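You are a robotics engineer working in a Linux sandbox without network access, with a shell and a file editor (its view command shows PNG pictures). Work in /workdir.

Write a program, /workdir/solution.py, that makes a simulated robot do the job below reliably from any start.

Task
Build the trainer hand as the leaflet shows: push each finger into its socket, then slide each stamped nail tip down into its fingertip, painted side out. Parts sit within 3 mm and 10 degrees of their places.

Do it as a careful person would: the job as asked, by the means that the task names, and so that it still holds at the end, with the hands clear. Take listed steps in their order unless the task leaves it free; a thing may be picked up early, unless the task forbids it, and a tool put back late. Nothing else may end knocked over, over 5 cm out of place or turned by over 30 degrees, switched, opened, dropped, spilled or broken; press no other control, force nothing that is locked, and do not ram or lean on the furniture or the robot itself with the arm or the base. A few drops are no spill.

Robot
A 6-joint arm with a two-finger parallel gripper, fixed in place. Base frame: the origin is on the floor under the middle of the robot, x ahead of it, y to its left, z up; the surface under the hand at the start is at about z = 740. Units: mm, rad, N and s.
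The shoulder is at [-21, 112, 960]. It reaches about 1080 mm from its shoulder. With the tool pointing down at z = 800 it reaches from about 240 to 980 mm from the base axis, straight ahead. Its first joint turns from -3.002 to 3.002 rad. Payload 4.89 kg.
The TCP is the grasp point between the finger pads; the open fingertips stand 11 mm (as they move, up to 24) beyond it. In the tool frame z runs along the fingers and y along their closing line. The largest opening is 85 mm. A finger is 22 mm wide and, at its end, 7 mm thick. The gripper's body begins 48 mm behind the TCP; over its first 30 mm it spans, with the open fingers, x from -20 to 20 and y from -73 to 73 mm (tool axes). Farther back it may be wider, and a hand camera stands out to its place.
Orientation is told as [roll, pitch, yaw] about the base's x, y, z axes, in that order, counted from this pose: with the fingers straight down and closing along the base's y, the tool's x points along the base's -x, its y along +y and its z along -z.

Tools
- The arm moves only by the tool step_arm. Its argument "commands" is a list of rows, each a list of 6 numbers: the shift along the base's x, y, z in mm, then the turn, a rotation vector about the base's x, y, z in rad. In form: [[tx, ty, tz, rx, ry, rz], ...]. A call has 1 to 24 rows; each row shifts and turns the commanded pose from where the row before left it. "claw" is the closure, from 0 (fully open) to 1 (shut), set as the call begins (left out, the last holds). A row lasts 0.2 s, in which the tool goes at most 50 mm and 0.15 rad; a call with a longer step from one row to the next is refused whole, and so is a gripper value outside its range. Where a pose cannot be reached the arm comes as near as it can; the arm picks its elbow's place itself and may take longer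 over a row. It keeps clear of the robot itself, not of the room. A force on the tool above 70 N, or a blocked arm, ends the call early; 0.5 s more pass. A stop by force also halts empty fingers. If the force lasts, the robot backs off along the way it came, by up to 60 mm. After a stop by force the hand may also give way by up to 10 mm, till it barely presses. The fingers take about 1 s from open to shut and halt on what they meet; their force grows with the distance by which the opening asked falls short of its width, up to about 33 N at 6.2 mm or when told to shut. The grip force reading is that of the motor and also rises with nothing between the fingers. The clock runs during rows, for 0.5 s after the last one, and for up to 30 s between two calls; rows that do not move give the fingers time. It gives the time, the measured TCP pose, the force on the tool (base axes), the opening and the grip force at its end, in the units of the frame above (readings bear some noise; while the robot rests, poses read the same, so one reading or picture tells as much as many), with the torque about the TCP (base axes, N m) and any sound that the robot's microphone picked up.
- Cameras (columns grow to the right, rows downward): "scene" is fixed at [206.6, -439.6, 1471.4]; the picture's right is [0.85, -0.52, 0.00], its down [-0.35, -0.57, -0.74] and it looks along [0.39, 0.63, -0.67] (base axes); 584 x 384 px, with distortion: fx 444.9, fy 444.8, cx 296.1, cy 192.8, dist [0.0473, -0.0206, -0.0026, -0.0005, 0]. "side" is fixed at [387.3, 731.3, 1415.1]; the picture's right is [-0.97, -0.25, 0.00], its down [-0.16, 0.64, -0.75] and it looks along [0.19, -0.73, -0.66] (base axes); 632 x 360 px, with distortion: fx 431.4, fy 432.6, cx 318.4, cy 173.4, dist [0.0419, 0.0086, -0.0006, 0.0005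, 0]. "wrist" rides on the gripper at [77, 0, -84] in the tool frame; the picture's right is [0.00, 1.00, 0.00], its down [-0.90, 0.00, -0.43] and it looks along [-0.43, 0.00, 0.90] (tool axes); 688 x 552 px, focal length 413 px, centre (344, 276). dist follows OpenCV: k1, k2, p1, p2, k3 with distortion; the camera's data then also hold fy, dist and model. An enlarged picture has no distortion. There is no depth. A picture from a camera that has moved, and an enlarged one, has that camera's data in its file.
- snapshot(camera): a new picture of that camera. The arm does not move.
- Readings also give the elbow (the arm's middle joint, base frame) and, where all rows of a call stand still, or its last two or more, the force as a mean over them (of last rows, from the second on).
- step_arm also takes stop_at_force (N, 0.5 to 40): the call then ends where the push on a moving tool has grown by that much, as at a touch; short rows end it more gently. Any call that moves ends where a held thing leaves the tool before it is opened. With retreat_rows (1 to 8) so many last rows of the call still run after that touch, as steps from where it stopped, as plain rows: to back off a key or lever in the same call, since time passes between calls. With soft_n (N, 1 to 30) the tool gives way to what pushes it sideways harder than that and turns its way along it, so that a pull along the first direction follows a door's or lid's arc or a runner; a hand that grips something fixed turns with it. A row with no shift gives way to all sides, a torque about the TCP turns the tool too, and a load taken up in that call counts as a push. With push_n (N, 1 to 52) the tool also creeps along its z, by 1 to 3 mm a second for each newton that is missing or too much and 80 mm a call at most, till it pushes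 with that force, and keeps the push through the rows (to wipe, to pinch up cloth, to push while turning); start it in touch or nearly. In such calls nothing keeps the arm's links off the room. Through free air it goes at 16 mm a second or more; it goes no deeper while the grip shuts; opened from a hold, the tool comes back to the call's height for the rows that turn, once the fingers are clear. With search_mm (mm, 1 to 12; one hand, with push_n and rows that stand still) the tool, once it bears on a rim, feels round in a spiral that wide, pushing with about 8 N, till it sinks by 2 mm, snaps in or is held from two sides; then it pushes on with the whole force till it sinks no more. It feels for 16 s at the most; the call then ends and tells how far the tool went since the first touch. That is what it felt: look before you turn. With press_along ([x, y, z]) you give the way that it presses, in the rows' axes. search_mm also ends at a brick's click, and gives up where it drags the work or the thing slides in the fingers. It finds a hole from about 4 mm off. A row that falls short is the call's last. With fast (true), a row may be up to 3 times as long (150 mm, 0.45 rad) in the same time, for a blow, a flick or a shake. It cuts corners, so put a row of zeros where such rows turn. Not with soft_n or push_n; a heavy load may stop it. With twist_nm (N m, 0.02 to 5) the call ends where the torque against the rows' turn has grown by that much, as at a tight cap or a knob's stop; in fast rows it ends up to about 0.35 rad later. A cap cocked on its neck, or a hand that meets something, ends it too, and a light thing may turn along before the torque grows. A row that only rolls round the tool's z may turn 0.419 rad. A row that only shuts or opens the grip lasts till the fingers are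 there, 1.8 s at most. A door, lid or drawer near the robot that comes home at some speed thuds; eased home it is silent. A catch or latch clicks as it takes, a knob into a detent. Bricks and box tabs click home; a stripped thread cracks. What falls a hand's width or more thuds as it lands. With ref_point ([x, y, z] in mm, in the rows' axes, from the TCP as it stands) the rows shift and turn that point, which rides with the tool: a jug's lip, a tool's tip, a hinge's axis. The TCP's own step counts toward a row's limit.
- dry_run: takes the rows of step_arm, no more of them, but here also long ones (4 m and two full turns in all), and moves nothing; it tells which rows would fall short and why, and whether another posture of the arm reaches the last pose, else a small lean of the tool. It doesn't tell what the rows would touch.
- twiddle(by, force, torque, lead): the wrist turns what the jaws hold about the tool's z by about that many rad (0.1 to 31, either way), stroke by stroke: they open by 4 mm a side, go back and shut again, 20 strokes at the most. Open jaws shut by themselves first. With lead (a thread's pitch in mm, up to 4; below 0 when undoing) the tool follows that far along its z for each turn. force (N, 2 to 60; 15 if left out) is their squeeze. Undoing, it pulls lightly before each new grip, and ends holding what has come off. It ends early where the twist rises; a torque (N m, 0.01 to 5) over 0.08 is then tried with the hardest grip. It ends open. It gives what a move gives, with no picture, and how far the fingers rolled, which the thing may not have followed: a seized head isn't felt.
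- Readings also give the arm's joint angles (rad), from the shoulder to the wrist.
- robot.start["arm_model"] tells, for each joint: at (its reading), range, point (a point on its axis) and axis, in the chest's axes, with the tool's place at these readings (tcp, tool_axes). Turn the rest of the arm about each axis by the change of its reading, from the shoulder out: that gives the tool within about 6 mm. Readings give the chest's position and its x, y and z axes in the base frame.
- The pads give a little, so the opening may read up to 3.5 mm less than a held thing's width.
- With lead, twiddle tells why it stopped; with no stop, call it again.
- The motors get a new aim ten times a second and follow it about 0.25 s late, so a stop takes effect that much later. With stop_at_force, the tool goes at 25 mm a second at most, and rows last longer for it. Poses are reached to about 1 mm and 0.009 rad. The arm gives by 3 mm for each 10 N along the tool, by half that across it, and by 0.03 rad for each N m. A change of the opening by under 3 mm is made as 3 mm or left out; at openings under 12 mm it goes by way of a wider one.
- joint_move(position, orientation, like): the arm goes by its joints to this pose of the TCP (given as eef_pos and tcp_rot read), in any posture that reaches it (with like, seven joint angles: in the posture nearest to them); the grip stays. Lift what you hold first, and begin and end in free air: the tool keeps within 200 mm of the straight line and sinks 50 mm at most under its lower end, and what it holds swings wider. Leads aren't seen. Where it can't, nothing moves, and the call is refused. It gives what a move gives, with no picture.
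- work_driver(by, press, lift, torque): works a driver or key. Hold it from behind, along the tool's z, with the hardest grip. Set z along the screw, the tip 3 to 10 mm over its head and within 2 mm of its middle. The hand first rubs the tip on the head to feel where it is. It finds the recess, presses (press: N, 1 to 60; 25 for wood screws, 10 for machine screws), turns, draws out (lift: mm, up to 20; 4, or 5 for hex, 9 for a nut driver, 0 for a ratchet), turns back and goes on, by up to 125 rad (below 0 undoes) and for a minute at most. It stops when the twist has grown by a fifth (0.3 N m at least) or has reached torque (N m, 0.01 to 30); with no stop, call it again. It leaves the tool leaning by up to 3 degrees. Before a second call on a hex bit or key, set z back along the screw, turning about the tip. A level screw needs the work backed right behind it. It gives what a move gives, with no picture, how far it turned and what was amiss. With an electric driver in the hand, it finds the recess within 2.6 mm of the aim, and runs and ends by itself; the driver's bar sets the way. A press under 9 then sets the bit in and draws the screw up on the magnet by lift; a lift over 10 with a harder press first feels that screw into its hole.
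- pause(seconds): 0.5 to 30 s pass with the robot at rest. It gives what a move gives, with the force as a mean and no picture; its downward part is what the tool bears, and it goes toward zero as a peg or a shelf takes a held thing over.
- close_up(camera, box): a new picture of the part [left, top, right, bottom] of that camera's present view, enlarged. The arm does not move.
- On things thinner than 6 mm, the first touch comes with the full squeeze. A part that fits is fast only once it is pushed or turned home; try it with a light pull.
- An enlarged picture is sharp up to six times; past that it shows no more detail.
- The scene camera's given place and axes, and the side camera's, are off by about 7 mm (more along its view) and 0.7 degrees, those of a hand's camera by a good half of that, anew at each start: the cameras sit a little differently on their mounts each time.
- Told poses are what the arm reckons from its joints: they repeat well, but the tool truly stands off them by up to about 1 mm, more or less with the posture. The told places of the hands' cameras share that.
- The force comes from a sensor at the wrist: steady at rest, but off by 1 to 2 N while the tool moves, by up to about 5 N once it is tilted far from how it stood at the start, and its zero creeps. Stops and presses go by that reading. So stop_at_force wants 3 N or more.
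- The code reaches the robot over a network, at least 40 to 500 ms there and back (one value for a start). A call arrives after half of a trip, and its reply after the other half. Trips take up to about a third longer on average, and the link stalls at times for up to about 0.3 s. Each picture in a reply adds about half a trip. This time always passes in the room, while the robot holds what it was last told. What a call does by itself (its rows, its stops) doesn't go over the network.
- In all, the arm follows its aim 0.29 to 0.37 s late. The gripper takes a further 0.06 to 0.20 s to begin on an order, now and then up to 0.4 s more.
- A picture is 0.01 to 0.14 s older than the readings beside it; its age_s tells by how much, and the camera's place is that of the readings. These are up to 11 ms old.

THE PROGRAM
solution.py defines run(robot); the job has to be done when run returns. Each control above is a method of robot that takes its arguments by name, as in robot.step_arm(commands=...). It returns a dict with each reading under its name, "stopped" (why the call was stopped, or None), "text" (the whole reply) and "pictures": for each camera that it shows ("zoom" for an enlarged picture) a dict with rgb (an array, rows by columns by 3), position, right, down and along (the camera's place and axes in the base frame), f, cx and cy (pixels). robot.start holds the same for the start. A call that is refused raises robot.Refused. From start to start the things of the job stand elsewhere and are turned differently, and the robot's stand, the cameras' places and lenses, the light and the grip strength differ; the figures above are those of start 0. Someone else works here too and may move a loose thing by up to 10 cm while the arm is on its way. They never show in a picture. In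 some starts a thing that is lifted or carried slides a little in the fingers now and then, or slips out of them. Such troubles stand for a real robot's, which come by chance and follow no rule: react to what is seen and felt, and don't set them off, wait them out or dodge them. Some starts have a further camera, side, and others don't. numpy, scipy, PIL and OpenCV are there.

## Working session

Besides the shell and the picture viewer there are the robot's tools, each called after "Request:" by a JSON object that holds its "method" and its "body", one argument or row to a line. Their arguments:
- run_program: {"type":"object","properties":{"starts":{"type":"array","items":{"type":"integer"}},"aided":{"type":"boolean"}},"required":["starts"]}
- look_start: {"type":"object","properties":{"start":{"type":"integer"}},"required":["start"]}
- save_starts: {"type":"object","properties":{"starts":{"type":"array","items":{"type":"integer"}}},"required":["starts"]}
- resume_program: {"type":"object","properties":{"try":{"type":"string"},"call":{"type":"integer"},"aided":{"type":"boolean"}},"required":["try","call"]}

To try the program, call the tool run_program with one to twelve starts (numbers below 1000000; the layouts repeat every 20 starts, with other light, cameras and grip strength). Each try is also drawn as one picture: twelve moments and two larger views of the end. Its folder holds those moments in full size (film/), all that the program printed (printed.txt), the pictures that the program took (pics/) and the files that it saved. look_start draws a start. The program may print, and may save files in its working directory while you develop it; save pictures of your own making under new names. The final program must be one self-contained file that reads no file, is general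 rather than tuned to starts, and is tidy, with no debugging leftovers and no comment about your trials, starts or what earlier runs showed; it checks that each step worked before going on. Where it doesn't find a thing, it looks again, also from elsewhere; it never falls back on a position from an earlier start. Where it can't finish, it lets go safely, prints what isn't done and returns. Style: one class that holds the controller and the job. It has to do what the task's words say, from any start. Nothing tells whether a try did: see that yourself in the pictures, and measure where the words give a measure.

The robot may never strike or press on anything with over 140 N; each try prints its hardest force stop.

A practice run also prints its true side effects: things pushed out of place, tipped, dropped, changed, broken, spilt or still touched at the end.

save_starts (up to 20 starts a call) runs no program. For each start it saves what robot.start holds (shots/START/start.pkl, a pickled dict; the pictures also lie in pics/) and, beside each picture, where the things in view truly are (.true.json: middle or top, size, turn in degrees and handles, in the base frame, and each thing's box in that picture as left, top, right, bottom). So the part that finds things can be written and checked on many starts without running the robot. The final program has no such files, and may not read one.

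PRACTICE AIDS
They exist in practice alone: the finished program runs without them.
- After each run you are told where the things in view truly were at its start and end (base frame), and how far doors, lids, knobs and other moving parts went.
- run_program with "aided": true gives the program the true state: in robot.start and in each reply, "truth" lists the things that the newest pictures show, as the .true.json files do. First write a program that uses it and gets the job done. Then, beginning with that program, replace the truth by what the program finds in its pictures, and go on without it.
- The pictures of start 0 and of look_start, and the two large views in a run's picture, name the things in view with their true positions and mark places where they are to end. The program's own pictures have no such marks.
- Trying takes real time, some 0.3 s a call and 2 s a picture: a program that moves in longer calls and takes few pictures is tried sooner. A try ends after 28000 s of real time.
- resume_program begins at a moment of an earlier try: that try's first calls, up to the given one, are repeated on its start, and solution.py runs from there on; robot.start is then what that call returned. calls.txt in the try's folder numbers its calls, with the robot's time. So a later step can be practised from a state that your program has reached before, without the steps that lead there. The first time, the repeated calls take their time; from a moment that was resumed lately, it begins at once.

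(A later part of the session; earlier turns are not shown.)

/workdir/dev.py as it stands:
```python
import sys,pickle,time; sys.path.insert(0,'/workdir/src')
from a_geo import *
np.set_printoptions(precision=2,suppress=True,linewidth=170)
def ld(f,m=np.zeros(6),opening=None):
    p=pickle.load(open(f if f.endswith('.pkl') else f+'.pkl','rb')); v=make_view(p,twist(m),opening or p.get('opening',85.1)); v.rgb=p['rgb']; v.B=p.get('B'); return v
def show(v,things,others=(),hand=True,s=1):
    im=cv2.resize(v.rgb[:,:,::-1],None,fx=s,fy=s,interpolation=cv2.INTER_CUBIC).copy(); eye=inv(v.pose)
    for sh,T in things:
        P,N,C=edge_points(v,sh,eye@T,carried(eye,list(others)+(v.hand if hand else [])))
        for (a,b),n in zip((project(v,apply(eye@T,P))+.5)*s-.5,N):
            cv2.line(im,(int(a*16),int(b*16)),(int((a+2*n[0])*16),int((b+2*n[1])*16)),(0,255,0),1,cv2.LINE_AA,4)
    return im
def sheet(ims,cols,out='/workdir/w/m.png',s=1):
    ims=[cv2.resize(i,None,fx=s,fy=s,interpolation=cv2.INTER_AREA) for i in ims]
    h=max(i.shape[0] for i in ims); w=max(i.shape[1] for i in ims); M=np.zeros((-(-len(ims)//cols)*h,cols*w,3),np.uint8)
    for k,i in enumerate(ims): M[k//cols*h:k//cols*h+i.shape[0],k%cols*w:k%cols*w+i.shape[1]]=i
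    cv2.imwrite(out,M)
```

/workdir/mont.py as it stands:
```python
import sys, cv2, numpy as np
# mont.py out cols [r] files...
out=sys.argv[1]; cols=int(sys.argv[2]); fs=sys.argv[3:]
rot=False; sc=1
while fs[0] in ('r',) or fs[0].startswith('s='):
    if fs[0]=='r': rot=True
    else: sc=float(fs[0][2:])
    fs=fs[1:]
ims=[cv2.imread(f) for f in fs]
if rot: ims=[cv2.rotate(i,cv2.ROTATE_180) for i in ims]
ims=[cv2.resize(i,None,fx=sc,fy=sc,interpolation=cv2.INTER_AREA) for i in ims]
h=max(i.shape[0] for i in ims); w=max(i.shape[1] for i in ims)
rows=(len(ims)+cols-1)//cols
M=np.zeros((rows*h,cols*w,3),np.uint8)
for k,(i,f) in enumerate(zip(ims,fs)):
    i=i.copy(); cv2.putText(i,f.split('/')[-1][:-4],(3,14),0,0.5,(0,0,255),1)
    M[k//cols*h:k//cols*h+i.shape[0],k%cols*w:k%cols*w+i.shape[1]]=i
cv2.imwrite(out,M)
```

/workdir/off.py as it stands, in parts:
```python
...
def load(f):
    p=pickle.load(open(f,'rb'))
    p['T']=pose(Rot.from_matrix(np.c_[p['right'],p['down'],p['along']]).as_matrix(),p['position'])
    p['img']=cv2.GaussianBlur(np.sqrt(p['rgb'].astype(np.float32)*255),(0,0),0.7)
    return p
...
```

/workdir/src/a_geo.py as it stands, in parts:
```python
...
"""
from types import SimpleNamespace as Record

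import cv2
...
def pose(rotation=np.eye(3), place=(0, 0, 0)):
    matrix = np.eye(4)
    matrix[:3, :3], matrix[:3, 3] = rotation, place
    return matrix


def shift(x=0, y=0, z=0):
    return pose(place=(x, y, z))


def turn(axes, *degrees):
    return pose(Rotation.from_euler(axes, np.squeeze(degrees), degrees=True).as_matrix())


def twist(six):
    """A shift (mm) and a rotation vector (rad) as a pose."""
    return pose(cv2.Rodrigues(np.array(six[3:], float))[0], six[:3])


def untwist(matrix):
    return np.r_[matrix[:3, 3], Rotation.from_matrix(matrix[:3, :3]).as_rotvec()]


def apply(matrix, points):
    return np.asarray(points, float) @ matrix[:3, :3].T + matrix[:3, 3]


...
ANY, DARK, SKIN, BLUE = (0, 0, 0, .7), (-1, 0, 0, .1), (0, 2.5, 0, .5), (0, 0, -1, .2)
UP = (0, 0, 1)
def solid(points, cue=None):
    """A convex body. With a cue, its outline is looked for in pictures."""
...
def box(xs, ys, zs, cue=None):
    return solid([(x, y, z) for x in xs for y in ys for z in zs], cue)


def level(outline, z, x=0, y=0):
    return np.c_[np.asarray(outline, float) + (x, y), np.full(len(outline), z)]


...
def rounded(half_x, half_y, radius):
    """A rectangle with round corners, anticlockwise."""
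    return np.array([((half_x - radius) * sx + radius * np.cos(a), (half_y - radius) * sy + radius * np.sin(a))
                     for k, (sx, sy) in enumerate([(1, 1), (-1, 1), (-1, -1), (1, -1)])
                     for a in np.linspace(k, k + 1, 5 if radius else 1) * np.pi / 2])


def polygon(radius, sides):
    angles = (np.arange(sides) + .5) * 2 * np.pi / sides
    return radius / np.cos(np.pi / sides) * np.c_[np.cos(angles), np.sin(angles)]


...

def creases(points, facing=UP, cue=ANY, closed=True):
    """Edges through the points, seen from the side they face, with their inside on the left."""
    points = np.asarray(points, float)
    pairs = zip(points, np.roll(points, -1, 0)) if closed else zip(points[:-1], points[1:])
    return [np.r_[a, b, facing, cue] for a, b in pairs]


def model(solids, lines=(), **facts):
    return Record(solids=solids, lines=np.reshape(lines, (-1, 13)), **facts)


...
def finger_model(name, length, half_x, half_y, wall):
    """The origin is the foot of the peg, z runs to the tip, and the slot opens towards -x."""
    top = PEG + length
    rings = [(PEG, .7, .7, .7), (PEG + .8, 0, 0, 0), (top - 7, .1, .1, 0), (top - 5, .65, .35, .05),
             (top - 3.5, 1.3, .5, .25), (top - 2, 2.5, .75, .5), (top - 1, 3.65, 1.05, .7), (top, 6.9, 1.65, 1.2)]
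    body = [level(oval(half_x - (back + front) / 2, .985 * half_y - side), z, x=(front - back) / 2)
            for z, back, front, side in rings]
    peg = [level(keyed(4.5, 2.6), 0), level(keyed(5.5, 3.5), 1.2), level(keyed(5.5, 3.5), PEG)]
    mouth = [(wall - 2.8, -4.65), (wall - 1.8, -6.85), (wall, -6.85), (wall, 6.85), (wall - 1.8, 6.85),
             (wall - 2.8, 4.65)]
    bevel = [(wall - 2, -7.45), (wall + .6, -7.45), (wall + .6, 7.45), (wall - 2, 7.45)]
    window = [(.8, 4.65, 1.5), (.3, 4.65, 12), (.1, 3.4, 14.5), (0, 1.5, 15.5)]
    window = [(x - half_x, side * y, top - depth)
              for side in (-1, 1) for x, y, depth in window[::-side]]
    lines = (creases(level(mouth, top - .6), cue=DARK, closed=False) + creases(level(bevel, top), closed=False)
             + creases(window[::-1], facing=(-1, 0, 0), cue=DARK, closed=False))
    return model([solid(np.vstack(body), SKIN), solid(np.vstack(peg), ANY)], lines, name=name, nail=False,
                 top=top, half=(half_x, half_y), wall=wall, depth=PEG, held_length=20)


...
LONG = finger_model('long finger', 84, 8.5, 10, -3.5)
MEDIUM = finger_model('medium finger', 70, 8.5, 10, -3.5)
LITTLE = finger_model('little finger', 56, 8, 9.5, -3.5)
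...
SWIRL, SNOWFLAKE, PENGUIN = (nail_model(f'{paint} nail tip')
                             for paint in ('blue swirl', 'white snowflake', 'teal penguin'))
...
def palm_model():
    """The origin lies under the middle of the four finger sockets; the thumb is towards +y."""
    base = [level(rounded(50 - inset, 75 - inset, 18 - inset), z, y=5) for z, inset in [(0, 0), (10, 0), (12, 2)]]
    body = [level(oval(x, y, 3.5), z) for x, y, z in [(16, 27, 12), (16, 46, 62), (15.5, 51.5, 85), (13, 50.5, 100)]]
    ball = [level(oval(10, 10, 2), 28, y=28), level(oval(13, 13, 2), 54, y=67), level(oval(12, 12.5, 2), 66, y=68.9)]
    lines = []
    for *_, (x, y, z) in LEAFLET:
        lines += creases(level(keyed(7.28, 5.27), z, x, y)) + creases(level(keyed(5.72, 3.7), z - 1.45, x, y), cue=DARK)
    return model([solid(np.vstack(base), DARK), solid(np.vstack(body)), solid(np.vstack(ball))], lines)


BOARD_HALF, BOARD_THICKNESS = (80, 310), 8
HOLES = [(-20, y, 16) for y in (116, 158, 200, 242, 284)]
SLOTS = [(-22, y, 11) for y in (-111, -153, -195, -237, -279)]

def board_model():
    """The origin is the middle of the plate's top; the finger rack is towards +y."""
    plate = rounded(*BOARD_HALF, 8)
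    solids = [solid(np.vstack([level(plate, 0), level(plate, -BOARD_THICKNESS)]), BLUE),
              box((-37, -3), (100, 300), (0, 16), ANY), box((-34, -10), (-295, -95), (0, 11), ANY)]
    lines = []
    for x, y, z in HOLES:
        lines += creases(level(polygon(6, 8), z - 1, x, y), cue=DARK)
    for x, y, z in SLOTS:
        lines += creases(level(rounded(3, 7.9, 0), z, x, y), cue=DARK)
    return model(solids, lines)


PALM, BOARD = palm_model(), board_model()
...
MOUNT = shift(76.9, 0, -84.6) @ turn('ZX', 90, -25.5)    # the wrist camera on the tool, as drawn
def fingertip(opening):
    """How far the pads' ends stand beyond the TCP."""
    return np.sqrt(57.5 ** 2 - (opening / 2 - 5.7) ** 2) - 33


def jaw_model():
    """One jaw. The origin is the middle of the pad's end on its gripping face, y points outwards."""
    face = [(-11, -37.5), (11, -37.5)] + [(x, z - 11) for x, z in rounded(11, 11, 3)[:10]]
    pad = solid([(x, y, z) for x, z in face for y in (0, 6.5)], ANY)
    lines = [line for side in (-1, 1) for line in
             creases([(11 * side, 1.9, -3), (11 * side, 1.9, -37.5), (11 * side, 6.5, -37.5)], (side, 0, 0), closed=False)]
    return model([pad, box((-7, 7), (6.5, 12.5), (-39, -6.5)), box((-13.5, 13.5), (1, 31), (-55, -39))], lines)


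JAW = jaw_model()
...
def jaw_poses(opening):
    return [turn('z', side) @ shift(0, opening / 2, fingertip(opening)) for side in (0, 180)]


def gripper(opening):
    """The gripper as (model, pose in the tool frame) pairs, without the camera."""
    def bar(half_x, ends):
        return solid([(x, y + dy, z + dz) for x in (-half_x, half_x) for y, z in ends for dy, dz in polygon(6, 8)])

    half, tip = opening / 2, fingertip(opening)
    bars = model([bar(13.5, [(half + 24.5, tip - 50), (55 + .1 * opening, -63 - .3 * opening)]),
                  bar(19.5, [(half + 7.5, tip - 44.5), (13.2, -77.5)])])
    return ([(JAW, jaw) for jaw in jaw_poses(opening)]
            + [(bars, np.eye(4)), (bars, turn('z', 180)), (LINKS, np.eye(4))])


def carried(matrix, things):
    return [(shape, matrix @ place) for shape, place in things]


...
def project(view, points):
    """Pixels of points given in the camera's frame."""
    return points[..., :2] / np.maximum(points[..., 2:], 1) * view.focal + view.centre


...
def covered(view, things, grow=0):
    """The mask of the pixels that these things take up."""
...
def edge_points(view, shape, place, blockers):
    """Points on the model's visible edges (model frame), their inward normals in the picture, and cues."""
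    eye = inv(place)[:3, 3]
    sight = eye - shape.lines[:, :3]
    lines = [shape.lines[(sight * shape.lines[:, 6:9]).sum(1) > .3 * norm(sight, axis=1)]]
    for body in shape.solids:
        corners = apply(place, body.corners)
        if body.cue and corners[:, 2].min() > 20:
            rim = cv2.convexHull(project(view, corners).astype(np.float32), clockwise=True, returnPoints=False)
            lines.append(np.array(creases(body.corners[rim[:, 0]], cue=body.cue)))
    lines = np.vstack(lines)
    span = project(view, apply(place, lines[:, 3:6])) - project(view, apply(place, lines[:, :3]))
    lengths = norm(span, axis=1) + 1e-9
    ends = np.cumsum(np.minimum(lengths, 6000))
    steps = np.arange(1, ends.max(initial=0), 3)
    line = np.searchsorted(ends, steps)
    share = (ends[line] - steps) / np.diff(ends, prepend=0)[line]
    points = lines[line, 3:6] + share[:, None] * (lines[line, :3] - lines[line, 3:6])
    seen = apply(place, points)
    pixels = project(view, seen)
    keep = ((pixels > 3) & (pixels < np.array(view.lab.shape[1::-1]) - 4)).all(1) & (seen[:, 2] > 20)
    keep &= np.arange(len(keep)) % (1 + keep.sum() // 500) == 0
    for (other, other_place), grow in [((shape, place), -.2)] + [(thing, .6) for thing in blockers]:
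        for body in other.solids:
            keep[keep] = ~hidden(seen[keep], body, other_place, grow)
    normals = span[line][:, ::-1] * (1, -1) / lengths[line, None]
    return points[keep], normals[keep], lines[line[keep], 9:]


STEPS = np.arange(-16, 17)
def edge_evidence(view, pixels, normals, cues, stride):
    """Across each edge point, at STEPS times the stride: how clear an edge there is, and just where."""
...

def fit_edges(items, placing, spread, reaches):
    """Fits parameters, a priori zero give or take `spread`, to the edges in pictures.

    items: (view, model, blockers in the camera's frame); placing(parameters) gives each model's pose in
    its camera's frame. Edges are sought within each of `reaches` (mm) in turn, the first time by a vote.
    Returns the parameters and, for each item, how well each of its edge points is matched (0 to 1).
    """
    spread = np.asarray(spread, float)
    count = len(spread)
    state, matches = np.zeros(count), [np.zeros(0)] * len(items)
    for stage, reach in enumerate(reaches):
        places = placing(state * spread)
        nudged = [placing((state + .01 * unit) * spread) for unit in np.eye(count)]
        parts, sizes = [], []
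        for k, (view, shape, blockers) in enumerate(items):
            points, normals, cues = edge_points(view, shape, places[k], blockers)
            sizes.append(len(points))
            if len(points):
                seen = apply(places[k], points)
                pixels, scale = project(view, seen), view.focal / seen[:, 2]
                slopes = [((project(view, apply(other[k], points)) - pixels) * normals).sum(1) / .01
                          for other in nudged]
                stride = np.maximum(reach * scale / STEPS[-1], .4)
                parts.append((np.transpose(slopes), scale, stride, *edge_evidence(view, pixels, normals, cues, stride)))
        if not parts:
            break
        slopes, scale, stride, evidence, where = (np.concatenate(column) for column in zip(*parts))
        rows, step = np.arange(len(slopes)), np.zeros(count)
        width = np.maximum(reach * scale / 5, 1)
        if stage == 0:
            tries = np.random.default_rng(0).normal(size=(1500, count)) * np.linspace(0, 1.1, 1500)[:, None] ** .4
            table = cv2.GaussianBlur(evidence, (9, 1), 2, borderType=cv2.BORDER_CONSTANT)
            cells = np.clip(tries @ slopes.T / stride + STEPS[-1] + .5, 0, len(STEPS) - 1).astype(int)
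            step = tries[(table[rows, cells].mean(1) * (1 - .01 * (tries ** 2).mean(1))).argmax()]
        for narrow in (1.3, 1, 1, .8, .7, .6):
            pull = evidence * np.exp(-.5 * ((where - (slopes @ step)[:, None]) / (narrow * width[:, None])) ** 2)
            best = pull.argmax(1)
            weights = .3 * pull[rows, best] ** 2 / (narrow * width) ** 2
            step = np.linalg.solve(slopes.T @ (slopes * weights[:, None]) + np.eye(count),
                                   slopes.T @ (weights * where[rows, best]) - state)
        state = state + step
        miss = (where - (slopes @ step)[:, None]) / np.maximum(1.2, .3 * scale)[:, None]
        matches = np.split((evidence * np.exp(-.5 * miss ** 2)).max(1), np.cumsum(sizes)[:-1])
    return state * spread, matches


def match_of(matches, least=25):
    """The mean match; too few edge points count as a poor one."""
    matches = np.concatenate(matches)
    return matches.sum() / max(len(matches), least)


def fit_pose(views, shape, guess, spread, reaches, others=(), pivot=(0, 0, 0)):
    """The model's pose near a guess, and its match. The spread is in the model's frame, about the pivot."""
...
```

```bash
cd /workdir; cat >> dev.py <<'E'
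def resid(v,sh,M,blk=(),reach=.8):
    p,n,c=edge_points(v,sh,M,blk)
    if not len(p): return p,np.zeros(0),np.zeros(0),n
    s=apply(M,p); sc=v.focal/s[:,2]; st=np.maximum(reach*sc/16,.4)
    e,w=edge_evidence(v,project(v,s),n,c,st); pull=e**2*np.exp(-.5*(w/(reach*sc[:,None]))**2); b=pull.argmax(1); r=np.arange(len(p))
    return p,w[r,b]/sc,e[r,b],n
E
cat > w/t3.py <<'E'
import sys; sys.path.insert(0,'/workdir')
from dev import *
C=pickle.load(open('/workdir/w/cal6.pkl','rb')); S=list(C)
VV={s:[ld(f'/workdir/runs/011_start{s}/{n}') for n in ['palm0','palm1','palm2','palm3','palm4','padz','padc']] for s in S}
items=[]
for s in S: items+=[(v,PALM,[]) for v in VV[s][:5]]+[(v,JAW,[]) for v in VV[s][5:] for _ in (0,1)]
def placing(x):
    o=[]
    for i,s in enumerate(S):
        y=x[12+10*i:22+10*i]; m=twist(C[s][0]+y[:6]); P=C[s][1]@twist([*y[6:9],0,0,y[9]])
        o+=[inv(v.told@m)@P for v in VV[s][:5]]
        for k,v in enumerate(VV[s][5:]):
            g=x[6*k:6*k+6]
            o+=[inv(MOUNT@m)@shift(g[0])@j@twist([0,g[1],g[2],g[3],0,0]) for j in jaw_poses(v.opening)]
    return o
x,ma=fit_edges(items,placing,([.5,.5,.5,.01,.01,.01]*2)+([1]*3+[.005]*3+[1,1,1,.005])*6,[2,1.5,1,.6,.5,.5])
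k=np.array([1,1,1,1e3,1e3,1e3]); print(x[:6]*k,x[6:12]*k)
for i,s in enumerate(S):
    y=x[12+10*i:22+10*i]; print(s,(C[s][0]+y[:6])*k,y[6:9],VV[s][6].opening,[round(a.mean(),2) for a in ma[9*i:9*i+9]]); 
Ms=placing(x)
pickle.dump({s:(C[s][0]+x[12+10*i:18+10*i],C[s][1]@twist([*x[18+10*i:21+10*i],0,0,x[21+10*i]])) for i,s in enumerate(S)},open('/workdir/w/cal6b.pkl','wb'))
for nm,idx in (('open',(5,6)),('closed',(7,8))):
    R=[resid(items[9*i+j][0],JAW,Ms[9*i+j]) for i in range(6) for j in idx]
    sg=np.concatenate([np.full(len(r[0]),1-2*(k%2)) for k,r in enumerate(R)])
    p,d,e,n=(np.concatenate(c) for c in zip(*R)); key=np.c_[np.round(p[:,0]*sg/8)*8,np.round(p[:,1]/1.6)*1.6,np.round(p[:,2]/12)*12]
    for u in np.unique(key,axis=0):
        q=(key==u).all(1)
        if q.sum()>25: print(nm,u,q.sum(),np.percentile(d[q],[25,50,75]),e[q].mean().round(2))
R=[resid(items[9*i+j][0],PALM,Ms[9*i+j],reach=1.2) for i in range(6) for j in range(5)]
p,d,e,n=(np.concatenate(c) for c in zip(*R)); b=p[:,2]<13
key=np.c_[np.round(p[:,0]/45)*45,np.round((p[:,1]-5)/70)*70,np.round(p[:,2]/2)*2]; key[~b,:2]=0
for u in np.unique(key,axis=0):
    q=(key==u).all(1)
    if q.sum()>25: print('palm',u,q.sum(),np.percentile(d[q],[25,50,75]),e[q].mean().round(2))
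E
python w/t3.py
```

```text
[ 0.12  0.09  1.08 -1.13  0.    0.  ] [ 0.6  -0.03 -1.06  1.36  0.    0.  ]
3 [ 2.32  2.86 -2.74 -2.33 -0.35  4.22] [-0.04  0.01  0.06] 21.1 [np.float64(0.73), np.float64(0.72), np.float64(0.71), np.float64(0.38), np.float64(0.32), np.float64(0.65), np.float64(0.66), np.float64(0.74), np.float64(0.73)]
6 [-0.78  0.28 -8.36 -0.4   3.47 -0.57] [-0.04  0.   -0.17] 21.2 [np.float64(0.65), np.float64(0.67), np.float64(0.69), np.float64(0.56), np.float64(0.59), np.float64(0.7), np.float64(0.72), np.float64(0.68), np.float64(0.69)]
7 [-1.84 -0.33 -0.01 -1.16 -1.03  3.5 ] [-0.02 -0.02  0.23] 21.2 [np.float64(0.7), np.float64(0.7), np.float64(0.7), np.float64(0.64), np.float64(0.62), np.float64(0.71), np.float64(0.69), np.float64(0.73), np.float64(0.73)]
11 [-3.1  -0.38  2.71 -0.76  9.34 -0.38] [-0.03 -0.02  0.21] 20.9 [np.float64(0.68), np.float64(0.64), np.float64(0.64), np.float64(0.52), np.float64(0.48), np.float64(0.61), np.float64(0.6), np.float64(0.64), np.float64(0.67)]
15 [ 6.07 -0.07 -0.04 -2.03 -5.09  1.04] [0.   0.   0.08] 21.2 [np.float64(0.67), np.float64(0.71), np.float64(0.7), np.float64(0.5), np.float64(0.44), np.float64(0.69), np.float64(0.68), np.float64(0.73), np.float64(0.69)]
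17 [ 2.28 -0.12  1.39 -0.65  2.6  -5.39] [-0.01 -0.   -0.13] 21.1 [np.float64(0.67), np.float64(0.65), np.float64(0.67), np.float64(0.61), np.float64(0.62), np.float64(0.68), np.float64(0.65), np.float64(0.7), np.float64(0.7)]
open [ -8.   0. -36.] 163 [-0.02  0.    0.03] 0.89
open [ -8.   0. -24.] 228 [-0.03 -0.01  0.01] 0.9
open [ -8.   0. -12.] 233 [-0.03 -0.02  0.01] 0.9
open [-8.  0. -0.] 199 [0.   0.08 0.2 ] 0.9
open [ -8.    1.6 -36. ] 38 [0.01 0.02 0.05] 0.88
open [0. 0. 0.] 124 [-0.03  0.    0.03] 0.87
open [8. 0. 0.] 105 [-0.    0.07  0.39] 0.84
open [  8.    1.6 -36. ] 153 [-0.37 -0.02  0.34] 0.79
open [  8.    1.6 -24. ] 219 [-0.37 -0.27  0.35] 0.82
open [  8.    1.6 -12. ] 224 [-0.38  0.3   0.37] 0.82
open [ 8.   1.6 -0. ] 89 [-0.38  0.37  0.58] 0.81
open [ 8.   3.2 -0. ] 32 [0.18 0.63 0.88] 0.73
open [ 8.   4.8 -0. ] 31 [0.45 0.85 0.89] 0.77
open [  8.    6.4 -36. ] 95 [-0.04 -0.01  0.01] 0.83
open [  8.    6.4 -24. ] 228 [-0.04 -0.02 -0.  ] 0.82
open [  8.    6.4 -12. ] 227 [-0.02  0.    0.05] 0.81
open [ 8.   6.4 -0. ] 96 [0.05 0.17 0.62] 0.74
closed [ -8.   0. -36.] 96 [-0.05  0.02  0.03] 0.83
closed [ -8.   0. -24.] 361 [-0.03 -0.    0.01] 0.87
closed [ -8.   0. -12.] 363 [-0.01  0.01  0.03] 0.86
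closed [-8.  0. -0.] 361 [-0.08 -0.01  0.02] 0.85
closed [-0.  0.  0.] 240 [-0.19 -0.16 -0.09] 0.78
closed [ 8.  0. -0.] 194 [-0.18 -0.12 -0.04] 0.72
closed [  8.    1.6 -36. ] 178 [-0.37  0.34  0.37] 0.81
closed [  8.    1.6 -24. ] 327 [-0.35  0.34  0.36] 0.82
closed [  8.    1.6 -12. ] 324 [-0.34  0.33  0.35] 0.82
closed [ 8.   1.6 -0. ] 135 [-0.3   0.    0.33] 0.82
closed [ 8.   3.2 -0. ] 47 [-0.    0.    0.01] 0.87
closed [ 8.   4.8 -0. ] 44 [-0.    0.    0.01] 0.87
closed [  8.    6.4 -36. ] 161 [-0.01  0.01  0.04] 0.79
closed [  8.    6.4 -24. ] 307 [-0.02 -0.    0.02] 0.84
closed [  8.    6.4 -12. ] 330 [-0.03 -0.02  0.01] 0.84
closed [ 8.   6.4 -0. ] 125 [-0.03 -0.01  0.02] 0.84
palm [-45. -70.   0.] 213 [-0.11  0.09  0.32] 0.83
palm [-45. -70.  10.] 530 [-0.48 -0.25 -0.09] 0.8
palm [-45.   0.   0.] 365 [0.02 0.1  0.24] 0.86
palm [-45.   0.  10.] 575 [-0.16 -0.1   0.  ] 0.89
palm [-45.  70.   0.] 210 [0.   0.11 0.32] 0.84
palm [-45.  70.  10.] 590 [-0.39 -0.19 -0.07] 0.89
palm [ -0. -70.  10.] 327 [-0.5  -0.39 -0.22] 0.63
palm [ 0.  0. 64.] 538 [-0.05  0.05  0.17] 0.9
palm [ 0.  0. 66.] 688 [0.01 0.12 0.62] 0.75
palm [ 0.  0. 98.] 2514 [-0.05  0.04  0.13] 0.9
palm [  0.   0. 100.] 3273 [-0.01  0.08  0.27] 0.67
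palm [-0. 70. 10.] 295 [-0.49 -0.27 -0.08] 0.69
palm [ 45. -70.  10.] 458 [-0.61 -0.43 -0.25] 0.76
palm [45. -0. 10.] 545 [-0.48 -0.35 -0.21] 0.8
palm [45. 70. 10.] 510 [-0.53 -0.37 -0.21] 0.87
```

```bash
cd /workdir; python - <<'E'
s=open('src/a_geo.py').read()
s=s.replace("11 * side, 1.9,","11 * side, 1.55,")
s=s.replace("[(0, 0), (10, 0), (12, 2)]","[(0, .1), (11, 0), (12, 1)]")
old=s[s.index("def creases("):s.index("def model(")]
s=s.replace(old,'''def creases(points, facing=UP, cue=ANY, closed=True, sunk=False):
    """Edges through the points, seen from the side they face, with their inside on the left.

    Sunk edges lie at the foot of a bevel, and so face their inside as well.
    """
    starts = np.asarray(points, float)
    starts, ends = (starts, np.roll(starts, -1, 0)) if closed else (starts[:-1], starts[1:])
    facings = np.tile(facing, (len(starts), 1))
    if sunk:
        facings = .7 * (facings + np.cross(facing, ends - starts) / norm(ends - starts, axis=1)[:, None])
    return list(np.c_[starts, ends, facings, np.tile(cue, (len(starts), 1))])


''')
s=s.replace("z - 1.45, x, y), cue=DARK)","z - 1.45, x, y), cue=DARK, sunk=True)")
s=s.replace("z - 1, x, y), cue=DARK)","z - 1, x, y), cue=DARK, sunk=True)")
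s=s.replace("top - .6), cue=DARK, closed=False)","top - .6), cue=DARK, closed=False, sunk=True)")
open('src/a_geo.py','w').write(s)
E
ls runs/005_start3 | grep '^g.*pkl' | tr '\n' ' '; grep -i -n "open" runs/005_start3/printed.txt | head; grep -n "'g" runs/005_start3/solution.py
cat > w/t4.py <<'E'
import sys; sys.path.insert(0,'/workdir')
from dev import *
C=pickle.load(open('/workdir/w/cal6b.pkl','rb'))
for nm,names in (('r',['rtop','rfront','palm0','palm1','over2']),('n',['nfront','palm0','palm2','palm3'])):
  R=[]
  for s in C:
    V=[ld(f'/workdir/runs/011_start{s}/{n}',C[s][0]) for n in names]; B=C[s][1]@shift(0,5)
    oth=[(PALM,C[s][1])]+[(k,B@shift(-20,y)@turn('z',a)) for k,y,a in ((LONG,284,14),(MEDIUM,200,-22),(LITTLE,158,8),(MEDIUM,116,25))]+[(SWIRL,B@shift(x,y)) for x,y,z in SLOTS]
    T,q=fit_pose(V,model(BOARD.solids[:1]),B,[1,1,1,0,0,.003],[3,1,.6],oth); print(s,untwist(inv(B)@T),round(q,2))
    for v in V: R.append(resid(v,BOARD,inv(v.pose)@B,carried(inv(v.pose),oth+v.hand),reach=3))
  p,d,e,n=(np.concatenate(c) for c in zip(*R)); key=np.c_[np.round(p[:,0]/2)*2,np.where(abs(p[:,1])>309,310,np.where(abs(abs(p[:,1])-197.5)>97.4,p[:,1].round(),200*np.sign(p[:,1]))),p[:,2].round()]
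  for u in np.unique(key,axis=0):
    q=(key==u).all(1)
    if q.sum()>45: print(nm,u,q.sum(),np.percentile(d[q],[25,50,75]),e[q].mean().round(2))
E
python w/t4.py
```

```text
g000.pkl g030.pkl g055.pkl g072.pkl g080.pkl g090.pkl g100.pkl 24:        print('go', np.round(p,1), '->', s.p, s.r['tcp_rot'], s.r['stopped'], s.r['wrist_force'], s.r['opening'], s.r['clock'])
61:        b.take(robot.step_arm(commands=[[0]*6]*3,claw=c)); print(c,b.r['opening'],b.r['grasp_force'],b.r['clock'])
62:        b.snap(f'g{int(c*100):03d}')
3 [-0.21  0.14 -2.01  0.    0.    0.  ] 0.74
6 [ 0.14 -0.26 -0.79  0.    0.    0.  ] 0.81
7 [-0.01  0.34 -1.37  0.    0.   -0.  ] 0.81
11 [-0.06 -0.01 -1.28  0.    0.    0.  ] 0.8
15 [ 0.03 -0.08 -1.77  0.    0.    0.  ] 0.8
17 [-0.22  0.05 -0.9   0.    0.   -0.  ] 0.75
r [-80. 200.  -8.] 348 [-0.36 -0.16  0.22] 0.79
r [-80. 200.   0.] 808 [-0.25  0.09  0.35] 0.85
r [-36. 200.   0.] 1081 [-0.11  0.23  0.64] 0.74
r [-36. 200.  16.] 72 [0.04 0.16 0.31] 0.8
r [ -34. -200.    0.] 116 [1.1  1.18 1.57] 0.84
r [ -24. -200.   11.] 96 [0.22 0.27 0.5 ] 0.87
r [ -10. -200.   11.] 114 [-2.87 -0.78  0.74] 0.21
r [ -4. 200.   0.] 59 [-0.19 -0.03  0.05] 0.84
r [ -4. 200.  16.] 876 [-0.02  0.16  0.54] 0.82
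r [  80. -200.    0.] 232 [0.4  0.59 0.67] 0.87
r [ 80. 200.   0.] 1224 [0.39 0.59 0.83] 0.87
3 [-0.05  0.48 -1.87  0.    0.   -0.  ] 0.62
6 [ 0.16  0.12 -0.61  0.    0.    0.  ] 0.82
7 [-0.12 -0.15 -0.92  0.    0.   -0.  ] 0.77
11 [-0.06 -0.1  -1.21  0.    0.    0.  ] 0.74
15 [ 0.01 -0.08 -1.68  0.    0.    0.  ] 0.74
17 [-0.06 -0.05 -1.1   0.    0.   -0.  ] 0.78
n [ -80. -200.   -8.] 410 [0.08 0.18 0.43] 0.79
n [ -80. -200.    0.] 161 [0.17 0.36 0.43] 0.86
n [-36. 200.   0.] 305 [-0.22  0.05  0.32] 0.69
n [ -34. -200.    0.] 583 [0.72 1.05 1.26] 0.58
n [ -34. -200.   11.] 61 [1.06 1.14 1.2 ] 0.81
n [ -24. -200.   11.] 375 [0.05 0.25 0.45] 0.88
n [ -22. -200.   11.] 67 [-0.18  0.03  0.14] 0.91
n [ -20. -200.   11.] 130 [-0.41 -0.26 -0.01] 0.87
n [ -10. -200.    0.] 59 [-2.9  -2.8  -2.65] 0.67
n [ -10. -200.   11.] 430 [-2.01 -1.74 -1.29] 0.63
n [ -4. 200.  16.] 247 [-0.06  0.01  0.1 ] 0.82
n [  80. -200.    0.] 828 [0.41 0.64 0.87] 0.87
n [ 80. 200.   0.] 440 [0.41 0.58 0.73] 0.87
```

```bash
cd /workdir; cat > w/t5.py <<'E'
import sys; sys.path.insert(0,'/workdir')
from dev import *
m=np.load('/workdir/w/mount3.npy'); k=np.array([1,1,1,1e3,1e3,1e3])
# pad tip by opening
for n,w in (('g000',85.1),('g030',59.1),('g055',38.3),('g072',24.1),('g080',17.2),('g090',8.2),('../011_start3/padz',85.1),('../011_start3/padc',21.1)):
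    v=ld('/workdir/runs/005_start3/'+n,m,w)
    x,ma=fit_edges([(v,JAW,[])]*2,lambda x:[inv(MOUNT@twist(m))@shift(x[0],x[3])@j@shift(0,x[1],x[2]) for j in jaw_poses(w)],[.5,.3,1.5,.3],[3,1,.5,.5])
    print(w,x,round(fingertip(w)+x[2],2),round(match_of(ma),2))
B=shift(594.2,179.3,747.6)
V=[ld('/workdir/runs/004_start3/'+n,m) for n in 'a_nfront a_nside a_ntop a_ffront a_ftop a_ftop2 a_ftop3 a_fside'.split()]+[ld('/workdir/runs/007_start3/n_pre',m,17.2),ld('/workdir/runs/007_start3/f_pre',m,34.2)]+[ld('/workdir/runs/011_start3/'+n,m) for n in 'nfront rtop rfront palm0 palm1 palm2 palm3'.split()]
oth=[(PALM,B@shift(0,-5))]+[(q,B@shift(-20,y)@turn('z',a)) for q,y,a in ((LONG,284,14),(MEDIUM,200,-22),(LITTLE,158,8),(MEDIUM,116,25))]+[(SWIRL,B@shift(x,y)) for x,y,z in SLOTS]
def bev(xs,ys,h,b=.6): return solid([(x,y,z) for z,i in ((0,0),(h-b,0),(h,b)) for x in (xs[0]+i,xs[1]-i) for y in (ys[0]+i,ys[1]-i)],ANY)
tests={'palm':model(PALM.solids,PALM.lines+np.r_[0,-5,0,0,-5,0,[0]*7]),'slots':model([],BOARD.lines[40:]),'holes':model([],BOARD.lines[:40]),'nrack':model([bev((-33,-7),(-295,-95),10)]),'frack':model([bev((-37,-3),(100,300),16)]),
 'plate':model([solid(np.vstack([level(rounded(80-i,310-i,8),z) for z,i in ((-8,0),(-1,0),(0,1))]),BLUE)])}
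for nm,sh in tests.items():
    if nm=='palm': sh=model([],sh.lines)
    T,q=fit_pose(V,sh,B,[1,1,1,0,0,0],[3,1.5,.8,.5,.4],oth if nm!='palm' else []); print(nm,untwist(inv(B)@T)[:3],round(q,2))
    if nm in('slots','holes','nrack','frack'):
        R=[resid(v,sh,inv(v.pose)@T,carried(inv(v.pose),oth+v.hand),reach=1.) for v in V]; p,d,e,n=(np.concatenate(c) for c in zip(*R)); print('   ',np.percentile(d,[10,25,50,75,90]))
        if 'rack' in nm:
            for yy in (95,295,100,300):
                q=abs(abs(p[:,1])-yy)<.7
                if q.sum()>8: print('   end',yy,np.percentile(d[q],[25,50,75]))
for q,y,a in ((LONG,284,14),(MEDIUM,200,-22),(LITTLE,158,8)):
    W=V+[ld(f'/workdir/runs/009_start3/{dict(zip((284,200,158),("lo","me","li")))[y]}{i}',m) for i in range(3)]
    o=[t for t in oth if abs(t[1][1,3]-B[1,3]-y)>5]+[(BOARD,B)]
    T,q1=fit_pose(W,model(q.solids[:1]),B@shift(-20,y)@turn('z',a),[.5,.5,.5,.003,.003,.02],[1.5,.8,.5,.4],o)
    T2,q2=fit_pose(W,model([],q.lines[:9]),T,[.3,.3,.3,0,0,0],[.8,.4,.3,.3],o)
    T3,q3=fit_pose(W,model([],q.lines[9:]),T,[.3,.3,.3,0,0,0],[1,.5,.3,.3],o)
    print(q.name,(inv(B)@T)[:3,3],round(q1,2),(inv(T)@T2)[:3,3],round(q2,2),(inv(T)@T3)[:3,3],round(q3,2))
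for y in (-111,-195):
    T,q1=fit_pose(V,SWIRL,B@shift(-22,y),[.5,.5,.5,.01,.03,.01],[1.5,.8,.5,.4],[(BOARD,B)]); print(untwist(inv(B)@T)*k,q1)
    R=[resid(v,SWIRL,inv(v.pose)@T,carried(inv(v.pose),[(BOARD,B)]+v.hand),reach=1.) for v in V]; p,d,e,n=(np.concatenate(c) for c in zip(*R)); print('   ',np.percentile(d,[10,25,50,75,90]))
E
python w/t5.py
```

```text
85.1 [0.03 0.13 0.34 0.21] 11.48 0.73
59.1 [ 0.21  0.04 -0.17  0.21] 19.15 0.75
38.3 [ 0.08 -0.01 -1.09  0.21] 21.82 0.78
24.1 [ 0.1   0.09 -1.19  0.21] 22.96 0.79
17.2 [ 0.03  0.05 -1.13  0.22] 23.29 0.79
8.2 [-0.03  0.19 -1.06  0.23] 23.41 0.81
85.1 [0.07 0.11 0.35 0.22] 11.49 0.79
21.1 [ 0.54  0.07 -0.01  0.23] 24.28 0.84
palm [ 0.05 -0.02 -0.09] 0.64
slots [0.21 0.1  0.2 ] 0.71
    [-0.3  -0.09 -0.    0.15  0.32]
holes [0.02 0.15 0.28] 0.84
    [-0.07 -0.03  0.    0.06  0.2 ]
nrack [ 0.12 -1.19  0.99] 0.66
    [-0.35 -0.15 -0.    0.06  0.29]
   end 95 [-0.81 -0.11 -0.  ]
   end 295 [-0.41 -0.25 -0.16]
frack [0.17 1.65 0.34] 0.69
    [-0.4  -0.09  0.01  0.14  0.32]
   end 295 [-0.1   0.02  0.07]
   end 100 [-0.46 -0.22  1.12]
   end 300 [-0.79 -0.78 -0.11]
plate [-0.13  0.42  0.23] 0.73
long finger [-19.91 283.64   0.33] 0.62 [ 0.53  0.63 -0.15] 0.59 [0.13 0.48 0.32] 0.5
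medium finger [-20.26 199.77   0.07] 0.62 [0.23 0.25 0.31] 0.58 [0.   0.23 0.16] 0.5
little finger [-20.3  157.81   0.58] 0.62 [ 0.45  0.06 -0.11] 0.59 [-0.07  0.39  0.76] 0.65
[ -22.1  -111.03    0.02   -1.78  -36.67   -0.4 ] 0.5473192375505467
    [-1.04 -0.03  0.14  0.4   0.76]
[ -22.44 -194.45   -0.14    1.82   -4.99   -6.8 ] 0.7572024349669099
    [-0.16 -0.01  0.02  0.14  0.47]
```

```bash
cd /workdir
python - <<'E'
import pickle,numpy as np,json
st=pickle.load(open('/workdir/shots/3/start.pkl','rb')); print(st.keys()); print(st['arm_model'])
for s in range(20):
    t=json.load(open(f'/workdir/shots/{s}/pics/000_scene.true.json')) if s else None
    if s==1: print(str(t)[:300])
E
grep -rh -i "fall short" runs/*/printed.txt | head -3 | cut -c1-700; python mont.py w/m.png 2 start0/pics/000_scene.png start0/pics/000_side.png
```

```text
dict_keys(['stopped', 'text', 'clock', 'eef_pos', 'tcp_rot', 'wrist_force', 'ft_torque', 'opening', 'grasp_force', 'joint angles', 'elbow', 'chest position', 'chest axes', 'pictures', 'arm_model'])
{'at': [-0.04416, 0.13666, 0.0, 1.74568, 1.88059, 1.57115, -0.04346], 'range': [[-2.96706, 2.96706], [-1.65806, 1.95477], [0.0, 0.0], [0.03491, 2.86234], [-1.15192, 4.76475], [-2.96706, 2.96706], [-3.05433, 3.05433]], 'point': [[60.0, 0.0, 0.0], [66.1, 137.9, 0.0], [66.1, 137.9, 0.0], [118.2, 4.4, 421.0], [490.9, -12.0, 300.9], [496.5, 114.8, 300.9], [596.3, 110.4, 200.7]], 'axis': [[0.0, 0.0, 1.0], [0.0442, 0.999, 0.0], [0.0, 0.0, 0.0], [0.0442, 0.999, 0.0], [-0.0442, -0.999, 0.0], [-0.999, 0.0442, 0.0018], [-0.0018, -0.0002, -1.0]], 'slides': [False, False, False, False, False, False, False], 'tcp': [596.0, 110.4, 58.7], 'tool_axes': [[-1.0, 0.0008, 0.0018], [0.0008, 1.0, -0.0003], [-0.0018, -0.0002, -1.0]]}
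{'time_s': 0.0, 'things': [{'name': 'trainer long finger', 'centre': [625.0, 314.0, 798.0], 'size': [20.0, 17.0, 100.0], 'yaw': -76.0, 'tilt': 0, 'foot_top_z': [748.0, 848.0], 'box': [195, 284, 209, 313]}, {'name': 'trainer thumb', 'centre': [705.0, 307.0, 758.0], 'size': [23.0, 20.0, 62.0], 'yaw': 
{'stopped': None, 'text': 'would fall short: row 4 (row 4: joint 3 at its end (1 is at the shoulder); short by 851.0 mm and 0.0 rad; no clear posture reaches the last pose from here)', 'would fall short': 'row 4 (row 4: joint 3 at its end (1 is at the shoulder); short by 851.0 mm and 0.0 rad; no clear posture reaches the last pose from here)', 'pictures': {}}
```

View /workdir/w/m.png

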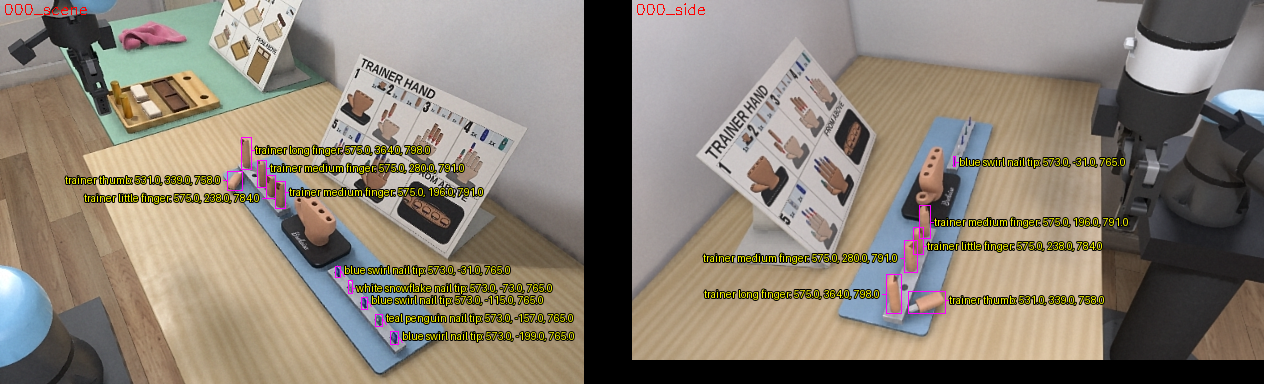

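```bash
cd /workdir; python - <<'E'
s=open('src/a_geo.py').read()
s=s.replace("from types import SimpleNamespace as Record\n","from functools import lru_cache\nfrom itertools import product\nfrom types import SimpleNamespace as Record\n")
s=s.replace("return np.sqrt(57.5 ** 2 - (opening / 2 - 5.7) ** 2) - 33","return np.sqrt(63 ** 2 - (opening / 2 - 5.7) ** 2) - 39.6")
s=s.replace("shift(0, opening / 2, fingertip(opening))","shift(0, opening / 2 + .1, fingertip(opening))")
s=s.replace('''def gripper(opening):
    """The gripper as (model, pose in the tool frame) pairs, without the camera."""''','''@lru_cache
def gripper(opening):
    """The gripper as (model, pose in the tool frame) pairs, without the camera."""''')
s=s.replace("""    plate = rounded(*BOARD_HALF, 8)
    solids = [solid(np.vstack([level(plate, 0), level(plate, -BOARD_THICKNESS)]), BLUE),
              box((-37, -3), (100, 300), (0, 16), ANY), box((-34, -10), (-295, -95), (0, 11), ANY)]
""","""    solids = [block(*BOARD_HALF, 8, (0, 0, -BOARD_THICKNESS), BOARD_THICKNESS, BLUE),
              block(17, 102.5, 0, (-20, 200, 0), 16, ANY), block(13, 102, 0, (-20, -195, 0), 11, ANY)]
""")
s=s.replace('''def polygon(radius, sides):''','''def block(half_x, half_y, radius, foot, height, cue):
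    """An upright block with round corners and a slightly bevelled top."""
    x, y, z = foot
    return solid(np.vstack([level(rounded(half_x - inset, half_y - inset, radius), z + rise, x, y)
                            for rise, inset in [(0, 0), (height - .8, 0), (height, .8)]]), cue)


def polygon(radius, sides):''')
s=s.replace("""    base = [level(rounded(50 - inset, 75 - inset, 18 - inset), z, y=5) for z, inset in [(0, .1), (11, 0), (12, 1)]]\n""","")
s=s.replace("solid(np.vstack(base), DARK)","block(50, 75, 18, (0, 5, 0), 12, DARK)")
s=s.replace("SLOTS = [(-22, y, 11)","SLOTS = [(-21.8, y, 11)")
# weights for samples
s=s.replace('''    """Points on the model's visible edges (model frame), their inward normals in the picture, and cues."""''','''    """Points on the model's visible edges (model frame), their inward normals in the picture, their
    cues, and how many pixels apart they are."""''')
s=s.replace("""    keep &= np.arange(len(keep)) % (1 + keep.sum() // 500) == 0
""","""    every = 1 + keep.sum() // 400
    keep &= np.arange(len(keep)) % every == 0
""")
s=s.replace("return points[keep], normals[keep], lines[line[keep], 9:]","return points[keep], normals[keep], lines[line[keep], 9:], 3 * every")
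old=s[s.index("def fit_edges("):]
new='''def fit_edges(items, placing, spread, reaches):
    """Fits parameters, a priori zero give or take `spread`, to the edges in pictures.

    items: (view, model, blockers in the camera's frame); placing(parameters) gives each model's pose in
    its camera's frame. Edges are sought within each of `reaches` (mm) in turn, the first time by a vote.
    The result holds the parameters, how well the edges match (0 to 1), and their support: the length
    of those that were found less that of the others, which ranks rival models.
    """
    spread = np.asarray(spread, float)
    count = len(spread)
    state, match, support = np.zeros(count), 0, -np.inf
    for stage, reach in enumerate(reaches):
        places = placing(state * spread)
        nudged = [placing((state + .01 * unit) * spread) for unit in np.eye(count)]
        columns = []
        for k, (view, shape, blockers) in enumerate(items):
            points, normals, cues, spacing = edge_points(view, shape, places[k], blockers)
            if len(points):
                seen = apply(places[k], points)
                pixels, scale = project(view, seen), view.focal / seen[:, 2]
                slopes = [((project(view, apply(other[k], points)) - pixels) * normals).sum(1) / .01
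                          for other in nudged]
                stride = np.maximum(reach * scale / STEPS[-1], .4)
                columns.append((np.transpose(slopes), scale, spacing / scale, stride,
                                *edge_evidence(view, pixels, normals, cues, stride)))
        if not columns:
            return Record(values=state * spread, match=0, support=-np.inf)
        slopes, scale, length, stride, evidence, where = (np.concatenate(column) for column in zip(*columns))
        rows, step = np.arange(len(slopes)), np.zeros(count)
        if stage == 0:
            tries = np.random.default_rng(0).normal(size=(1500, count)) * np.linspace(0, 1.3, 1500)[:, None] ** .4
            table = cv2.GaussianBlur(evidence, (9, 1), 2, borderType=cv2.BORDER_CONSTANT)
            cells = np.clip(tries @ slopes.T / stride + STEPS[-1] + .5, 0, len(STEPS) - 1).astype(int)
            step = tries[(table[rows, cells].mean(1) * (1 - .01 * (tries ** 2).mean(1))).argmax()]
        for narrow in (.26, .2, .2, .16, .14, .12):
            width = narrow * np.maximum(reach * scale, 5)
            pull = evidence * np.exp(-.5 * ((where - (slopes @ step)[:, None]) / width[:, None]) ** 2)
            best = pull.argmax(1)
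            weights = .3 * (pull[rows, best] / width) ** 2
            step = np.linalg.solve(slopes.T @ (slopes * weights[:, None]) + np.eye(count),
                                   slopes.T @ (weights * where[rows, best]) - state)
        state = state + step
        miss = (where - (slopes @ step)[:, None]) / np.maximum(1.2, .3 * scale)[:, None]
        matches = (evidence * np.exp(-.5 * miss ** 2)).max(1)
        match, support = matches.sum() / max(len(matches), 25), (matches - .45) @ length
    return Record(values=state * spread, match=match, support=support)


def fit_pose(views, shape, guess, spread, reaches, others=(), pivot=(0, 0, 0), riders=()):
    """Fits a model, with any that ride on it, near a guess. `spread` is in its frame, about the pivot."""
    spread = np.asarray(spread, float)
    free = spread > 0
    before, after = guess @ shift(*pivot), inv(shift(*pivot))
    group = [(shape, np.eye(4)), *riders]

    def placed(values):
        six = np.zeros(6)
        six[free] = values
        return before @ twist(six) @ after

    items, eyes, mounts = [], [], []
    for view, (k, (member, mount)) in product(views, enumerate(group)):
        eye = inv(view.pose)
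        items.append((view, member, carried(eye, [*others, *view.hand, *carried(guess, group[:k] + group[k + 1:])])))
        eyes.append(eye)
        mounts.append(mount)
    eyes, mounts = np.array(eyes), np.array(mounts)
    result = fit_edges(items, lambda values: eyes @ placed(values) @ mounts, spread[free], reaches)
    result.shape, result.pose = shape, placed(result.values)
    return result


def make_view(picture, correction, opening):
    """A wrist picture in Lab colours, with the camera's true pose and the gripper's parts.

    Its redness and yellowness do not depend on how brightly a thing is lit.
    """
    axes = Rotation.from_matrix(np.c_[picture['right'], picture['down'], picture['along']])
    told = pose(axes.as_matrix(), picture['position'])
    lab = cv2.cvtColor(np.asarray(picture['rgb'], np.float32) / 255, cv2.COLOR_RGB2Lab)
    lab = cv2.GaussianBlur(lab, (0, 0), .8)
    tool = told @ inv(MOUNT)
    return Record(lab=lab, light=lab[..., 0], red=lab[..., 1] / (lab[..., 0] + 16),
                  yellow=lab[..., 2] / (lab[..., 0] + 16), grain=np.median(norm(lab[:, 2:] - lab[:, :-2], axis=2)),
                  told=told, pose=told @ correction, tool=tool, opening=opening,
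                  focal=picture['f'], centre=np.array([picture['cx'], picture['cy']]) - .5,
                  hand=carried(tool, gripper(round(opening))))


def blobs(mask, clean=3):
    """The pixels (column, row) of each patch in the mask, the largest first."""
    mask = cv2.morphologyEx(mask.astype(np.uint8), cv2.MORPH_OPEN, np.ones((clean, clean)))
    count, labels, stats, _ = cv2.connectedComponentsWithStats(mask)
    return [np.argwhere(labels == k)[:, ::-1] for k in 1 + np.argsort(-stats[1:, cv2.CC_STAT_AREA])[:8]]


def rectangle(points):
    """The least rectangle round level points: its pose, with y along the longer side, and its two sides."""
    (x, y), sides, angle = cv2.minAreaRect(points[:, :2].astype(np.float32))
    angle += 90 * (sides[0] > sides[1])
    return shift(x, y, points[:, 2].mean()) @ turn('z', (angle + 90) % 180 - 90), min(sides), max(sides)
'''
s=s.replace(old,new)
open('src/a_geo.py','w').write(s)
d=open('dev.py').read().replace("P,N,C=edge","P,N,C,_=edge").replace("p,n,c=edge","p,n,c,_=edge"); open('dev.py','w').write(d)
E
cat > w/t6.py <<'E'
import sys; sys.path.insert(0,'/workdir')
from dev import *
C=pickle.load(open('/workdir/w/cal6b.pkl','rb')); ims=[]
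def med(v,mask): return '%3.0f %5.2f %5.2f'%(np.median(v.light[mask]),np.median(v.red[mask]),np.median(v.yellow[mask]))
for s in C:
    v=ld(f'/workdir/runs/011_start{s}/over',C[s][0]); B=C[s][1]@shift(0,5)
    pt=lambda x,y,z,r=4: covered(v,[(model([box((-r,r),(-r,r),(-.1,.1))]),B@shift(x,y,z))])
    print(s,'table',med(v,pt(-150,0,-8,40)),'|',med(v,pt(120,0,-8,20)),'| board',med(v,pt(40,-200,0,20)),'| skin',med(v,pt(0,-5,100,3)),'| base',med(v,pt(-35,60,12)),'| paper',med(v,pt(290,0,130,20)),'| rack',med(v,pt(-20,222,16)))
    ims.append(np.dstack([np.clip(128+v.yellow*400,0,255)]*3).astype(np.uint8)); ims.append(np.dstack([np.clip(128+v.red*600,0,255)]*3).astype(np.uint8))
    v=ld(f'/workdir/runs/011_start{s}/nfront',C[s][0])
    print('    ',' | '.join(med(v,covered(v,[(model([box((-1.5,-1),(-4,4),(20,32))]),B@shift(x,y))])) for x,y,z in SLOTS))
sheet(ims[:2]+ims[6:10],3,s=.8)
E
python w/t6.py
```

```text
3 table  71  0.03  0.26 |  66  0.03  0.29 | board  61 -0.08 -0.18 | skin  69  0.16  0.29 | base  17  0.03  0.01 | paper  74 -0.00  0.07 | rack  60  0.11  0.17
      24  0.54 -1.05 |  58  0.00 -0.02 |  23  0.64 -1.19 |  45 -0.30 -0.10 |  24  0.49 -0.99
6 table  66  0.00  0.16 |  63  0.01  0.18 | board  60 -0.04 -0.30 | skin  66  0.13  0.18 | base  16  0.03 -0.12 | paper  60  0.02  0.00 | rack  67  0.04 -0.04
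      30  0.57 -1.10 |  60  0.02 -0.15 |  27  0.65 -1.21 |  46 -0.22 -0.20 |  27  0.55 -1.06
7 table  71  0.04  0.21 |  67  0.05  0.22 | board  61 -0.04 -0.24 | skin  70  0.17  0.23 | base  18  0.05 -0.05 | paper  77  0.02  0.02 | rack  71  0.08  0.04
      31  0.56 -1.07 |  67  0.04 -0.10 |  29  0.70 -1.26 |  53 -0.25 -0.16 |  27  0.63 -1.17
11 table  76 -0.03  0.14 |  68 -0.03  0.16 | board  66 -0.06 -0.32 | skin  73  0.09  0.15 | base  19 -0.01 -0.14 | paper  75 -0.03 -0.06 | rack  66  0.03 -0.02
      35  0.44 -0.95 |  63 -0.01 -0.15 |  33  0.48 -1.00 |  50 -0.26 -0.20 |  32  0.43 -0.92
15 table  70  0.03  0.26 |  67  0.04  0.28 | board  60 -0.06 -0.18 | skin  69  0.16  0.28 | base  18  0.02  0.02 | paper  57  0.00  0.07 | rack  65  0.07  0.11
      28  0.51 -1.01 |  61  0.01 -0.03 |  26  0.64 -1.19 |  48 -0.29 -0.11 |  25  0.52 -1.01
17 table  62  0.04  0.26 |  59  0.05  0.28 | board  54 -0.06 -0.19 | skin  62  0.18  0.29 | base  14  0.05 -0.00 | paper  52  0.02  0.07 | rack  56  0.11  0.12
      26  0.54 -1.03 |  60  0.02 -0.03 |  25  0.64 -1.17 |  46 -0.29 -0.10 |  24  0.54 -1.03
```

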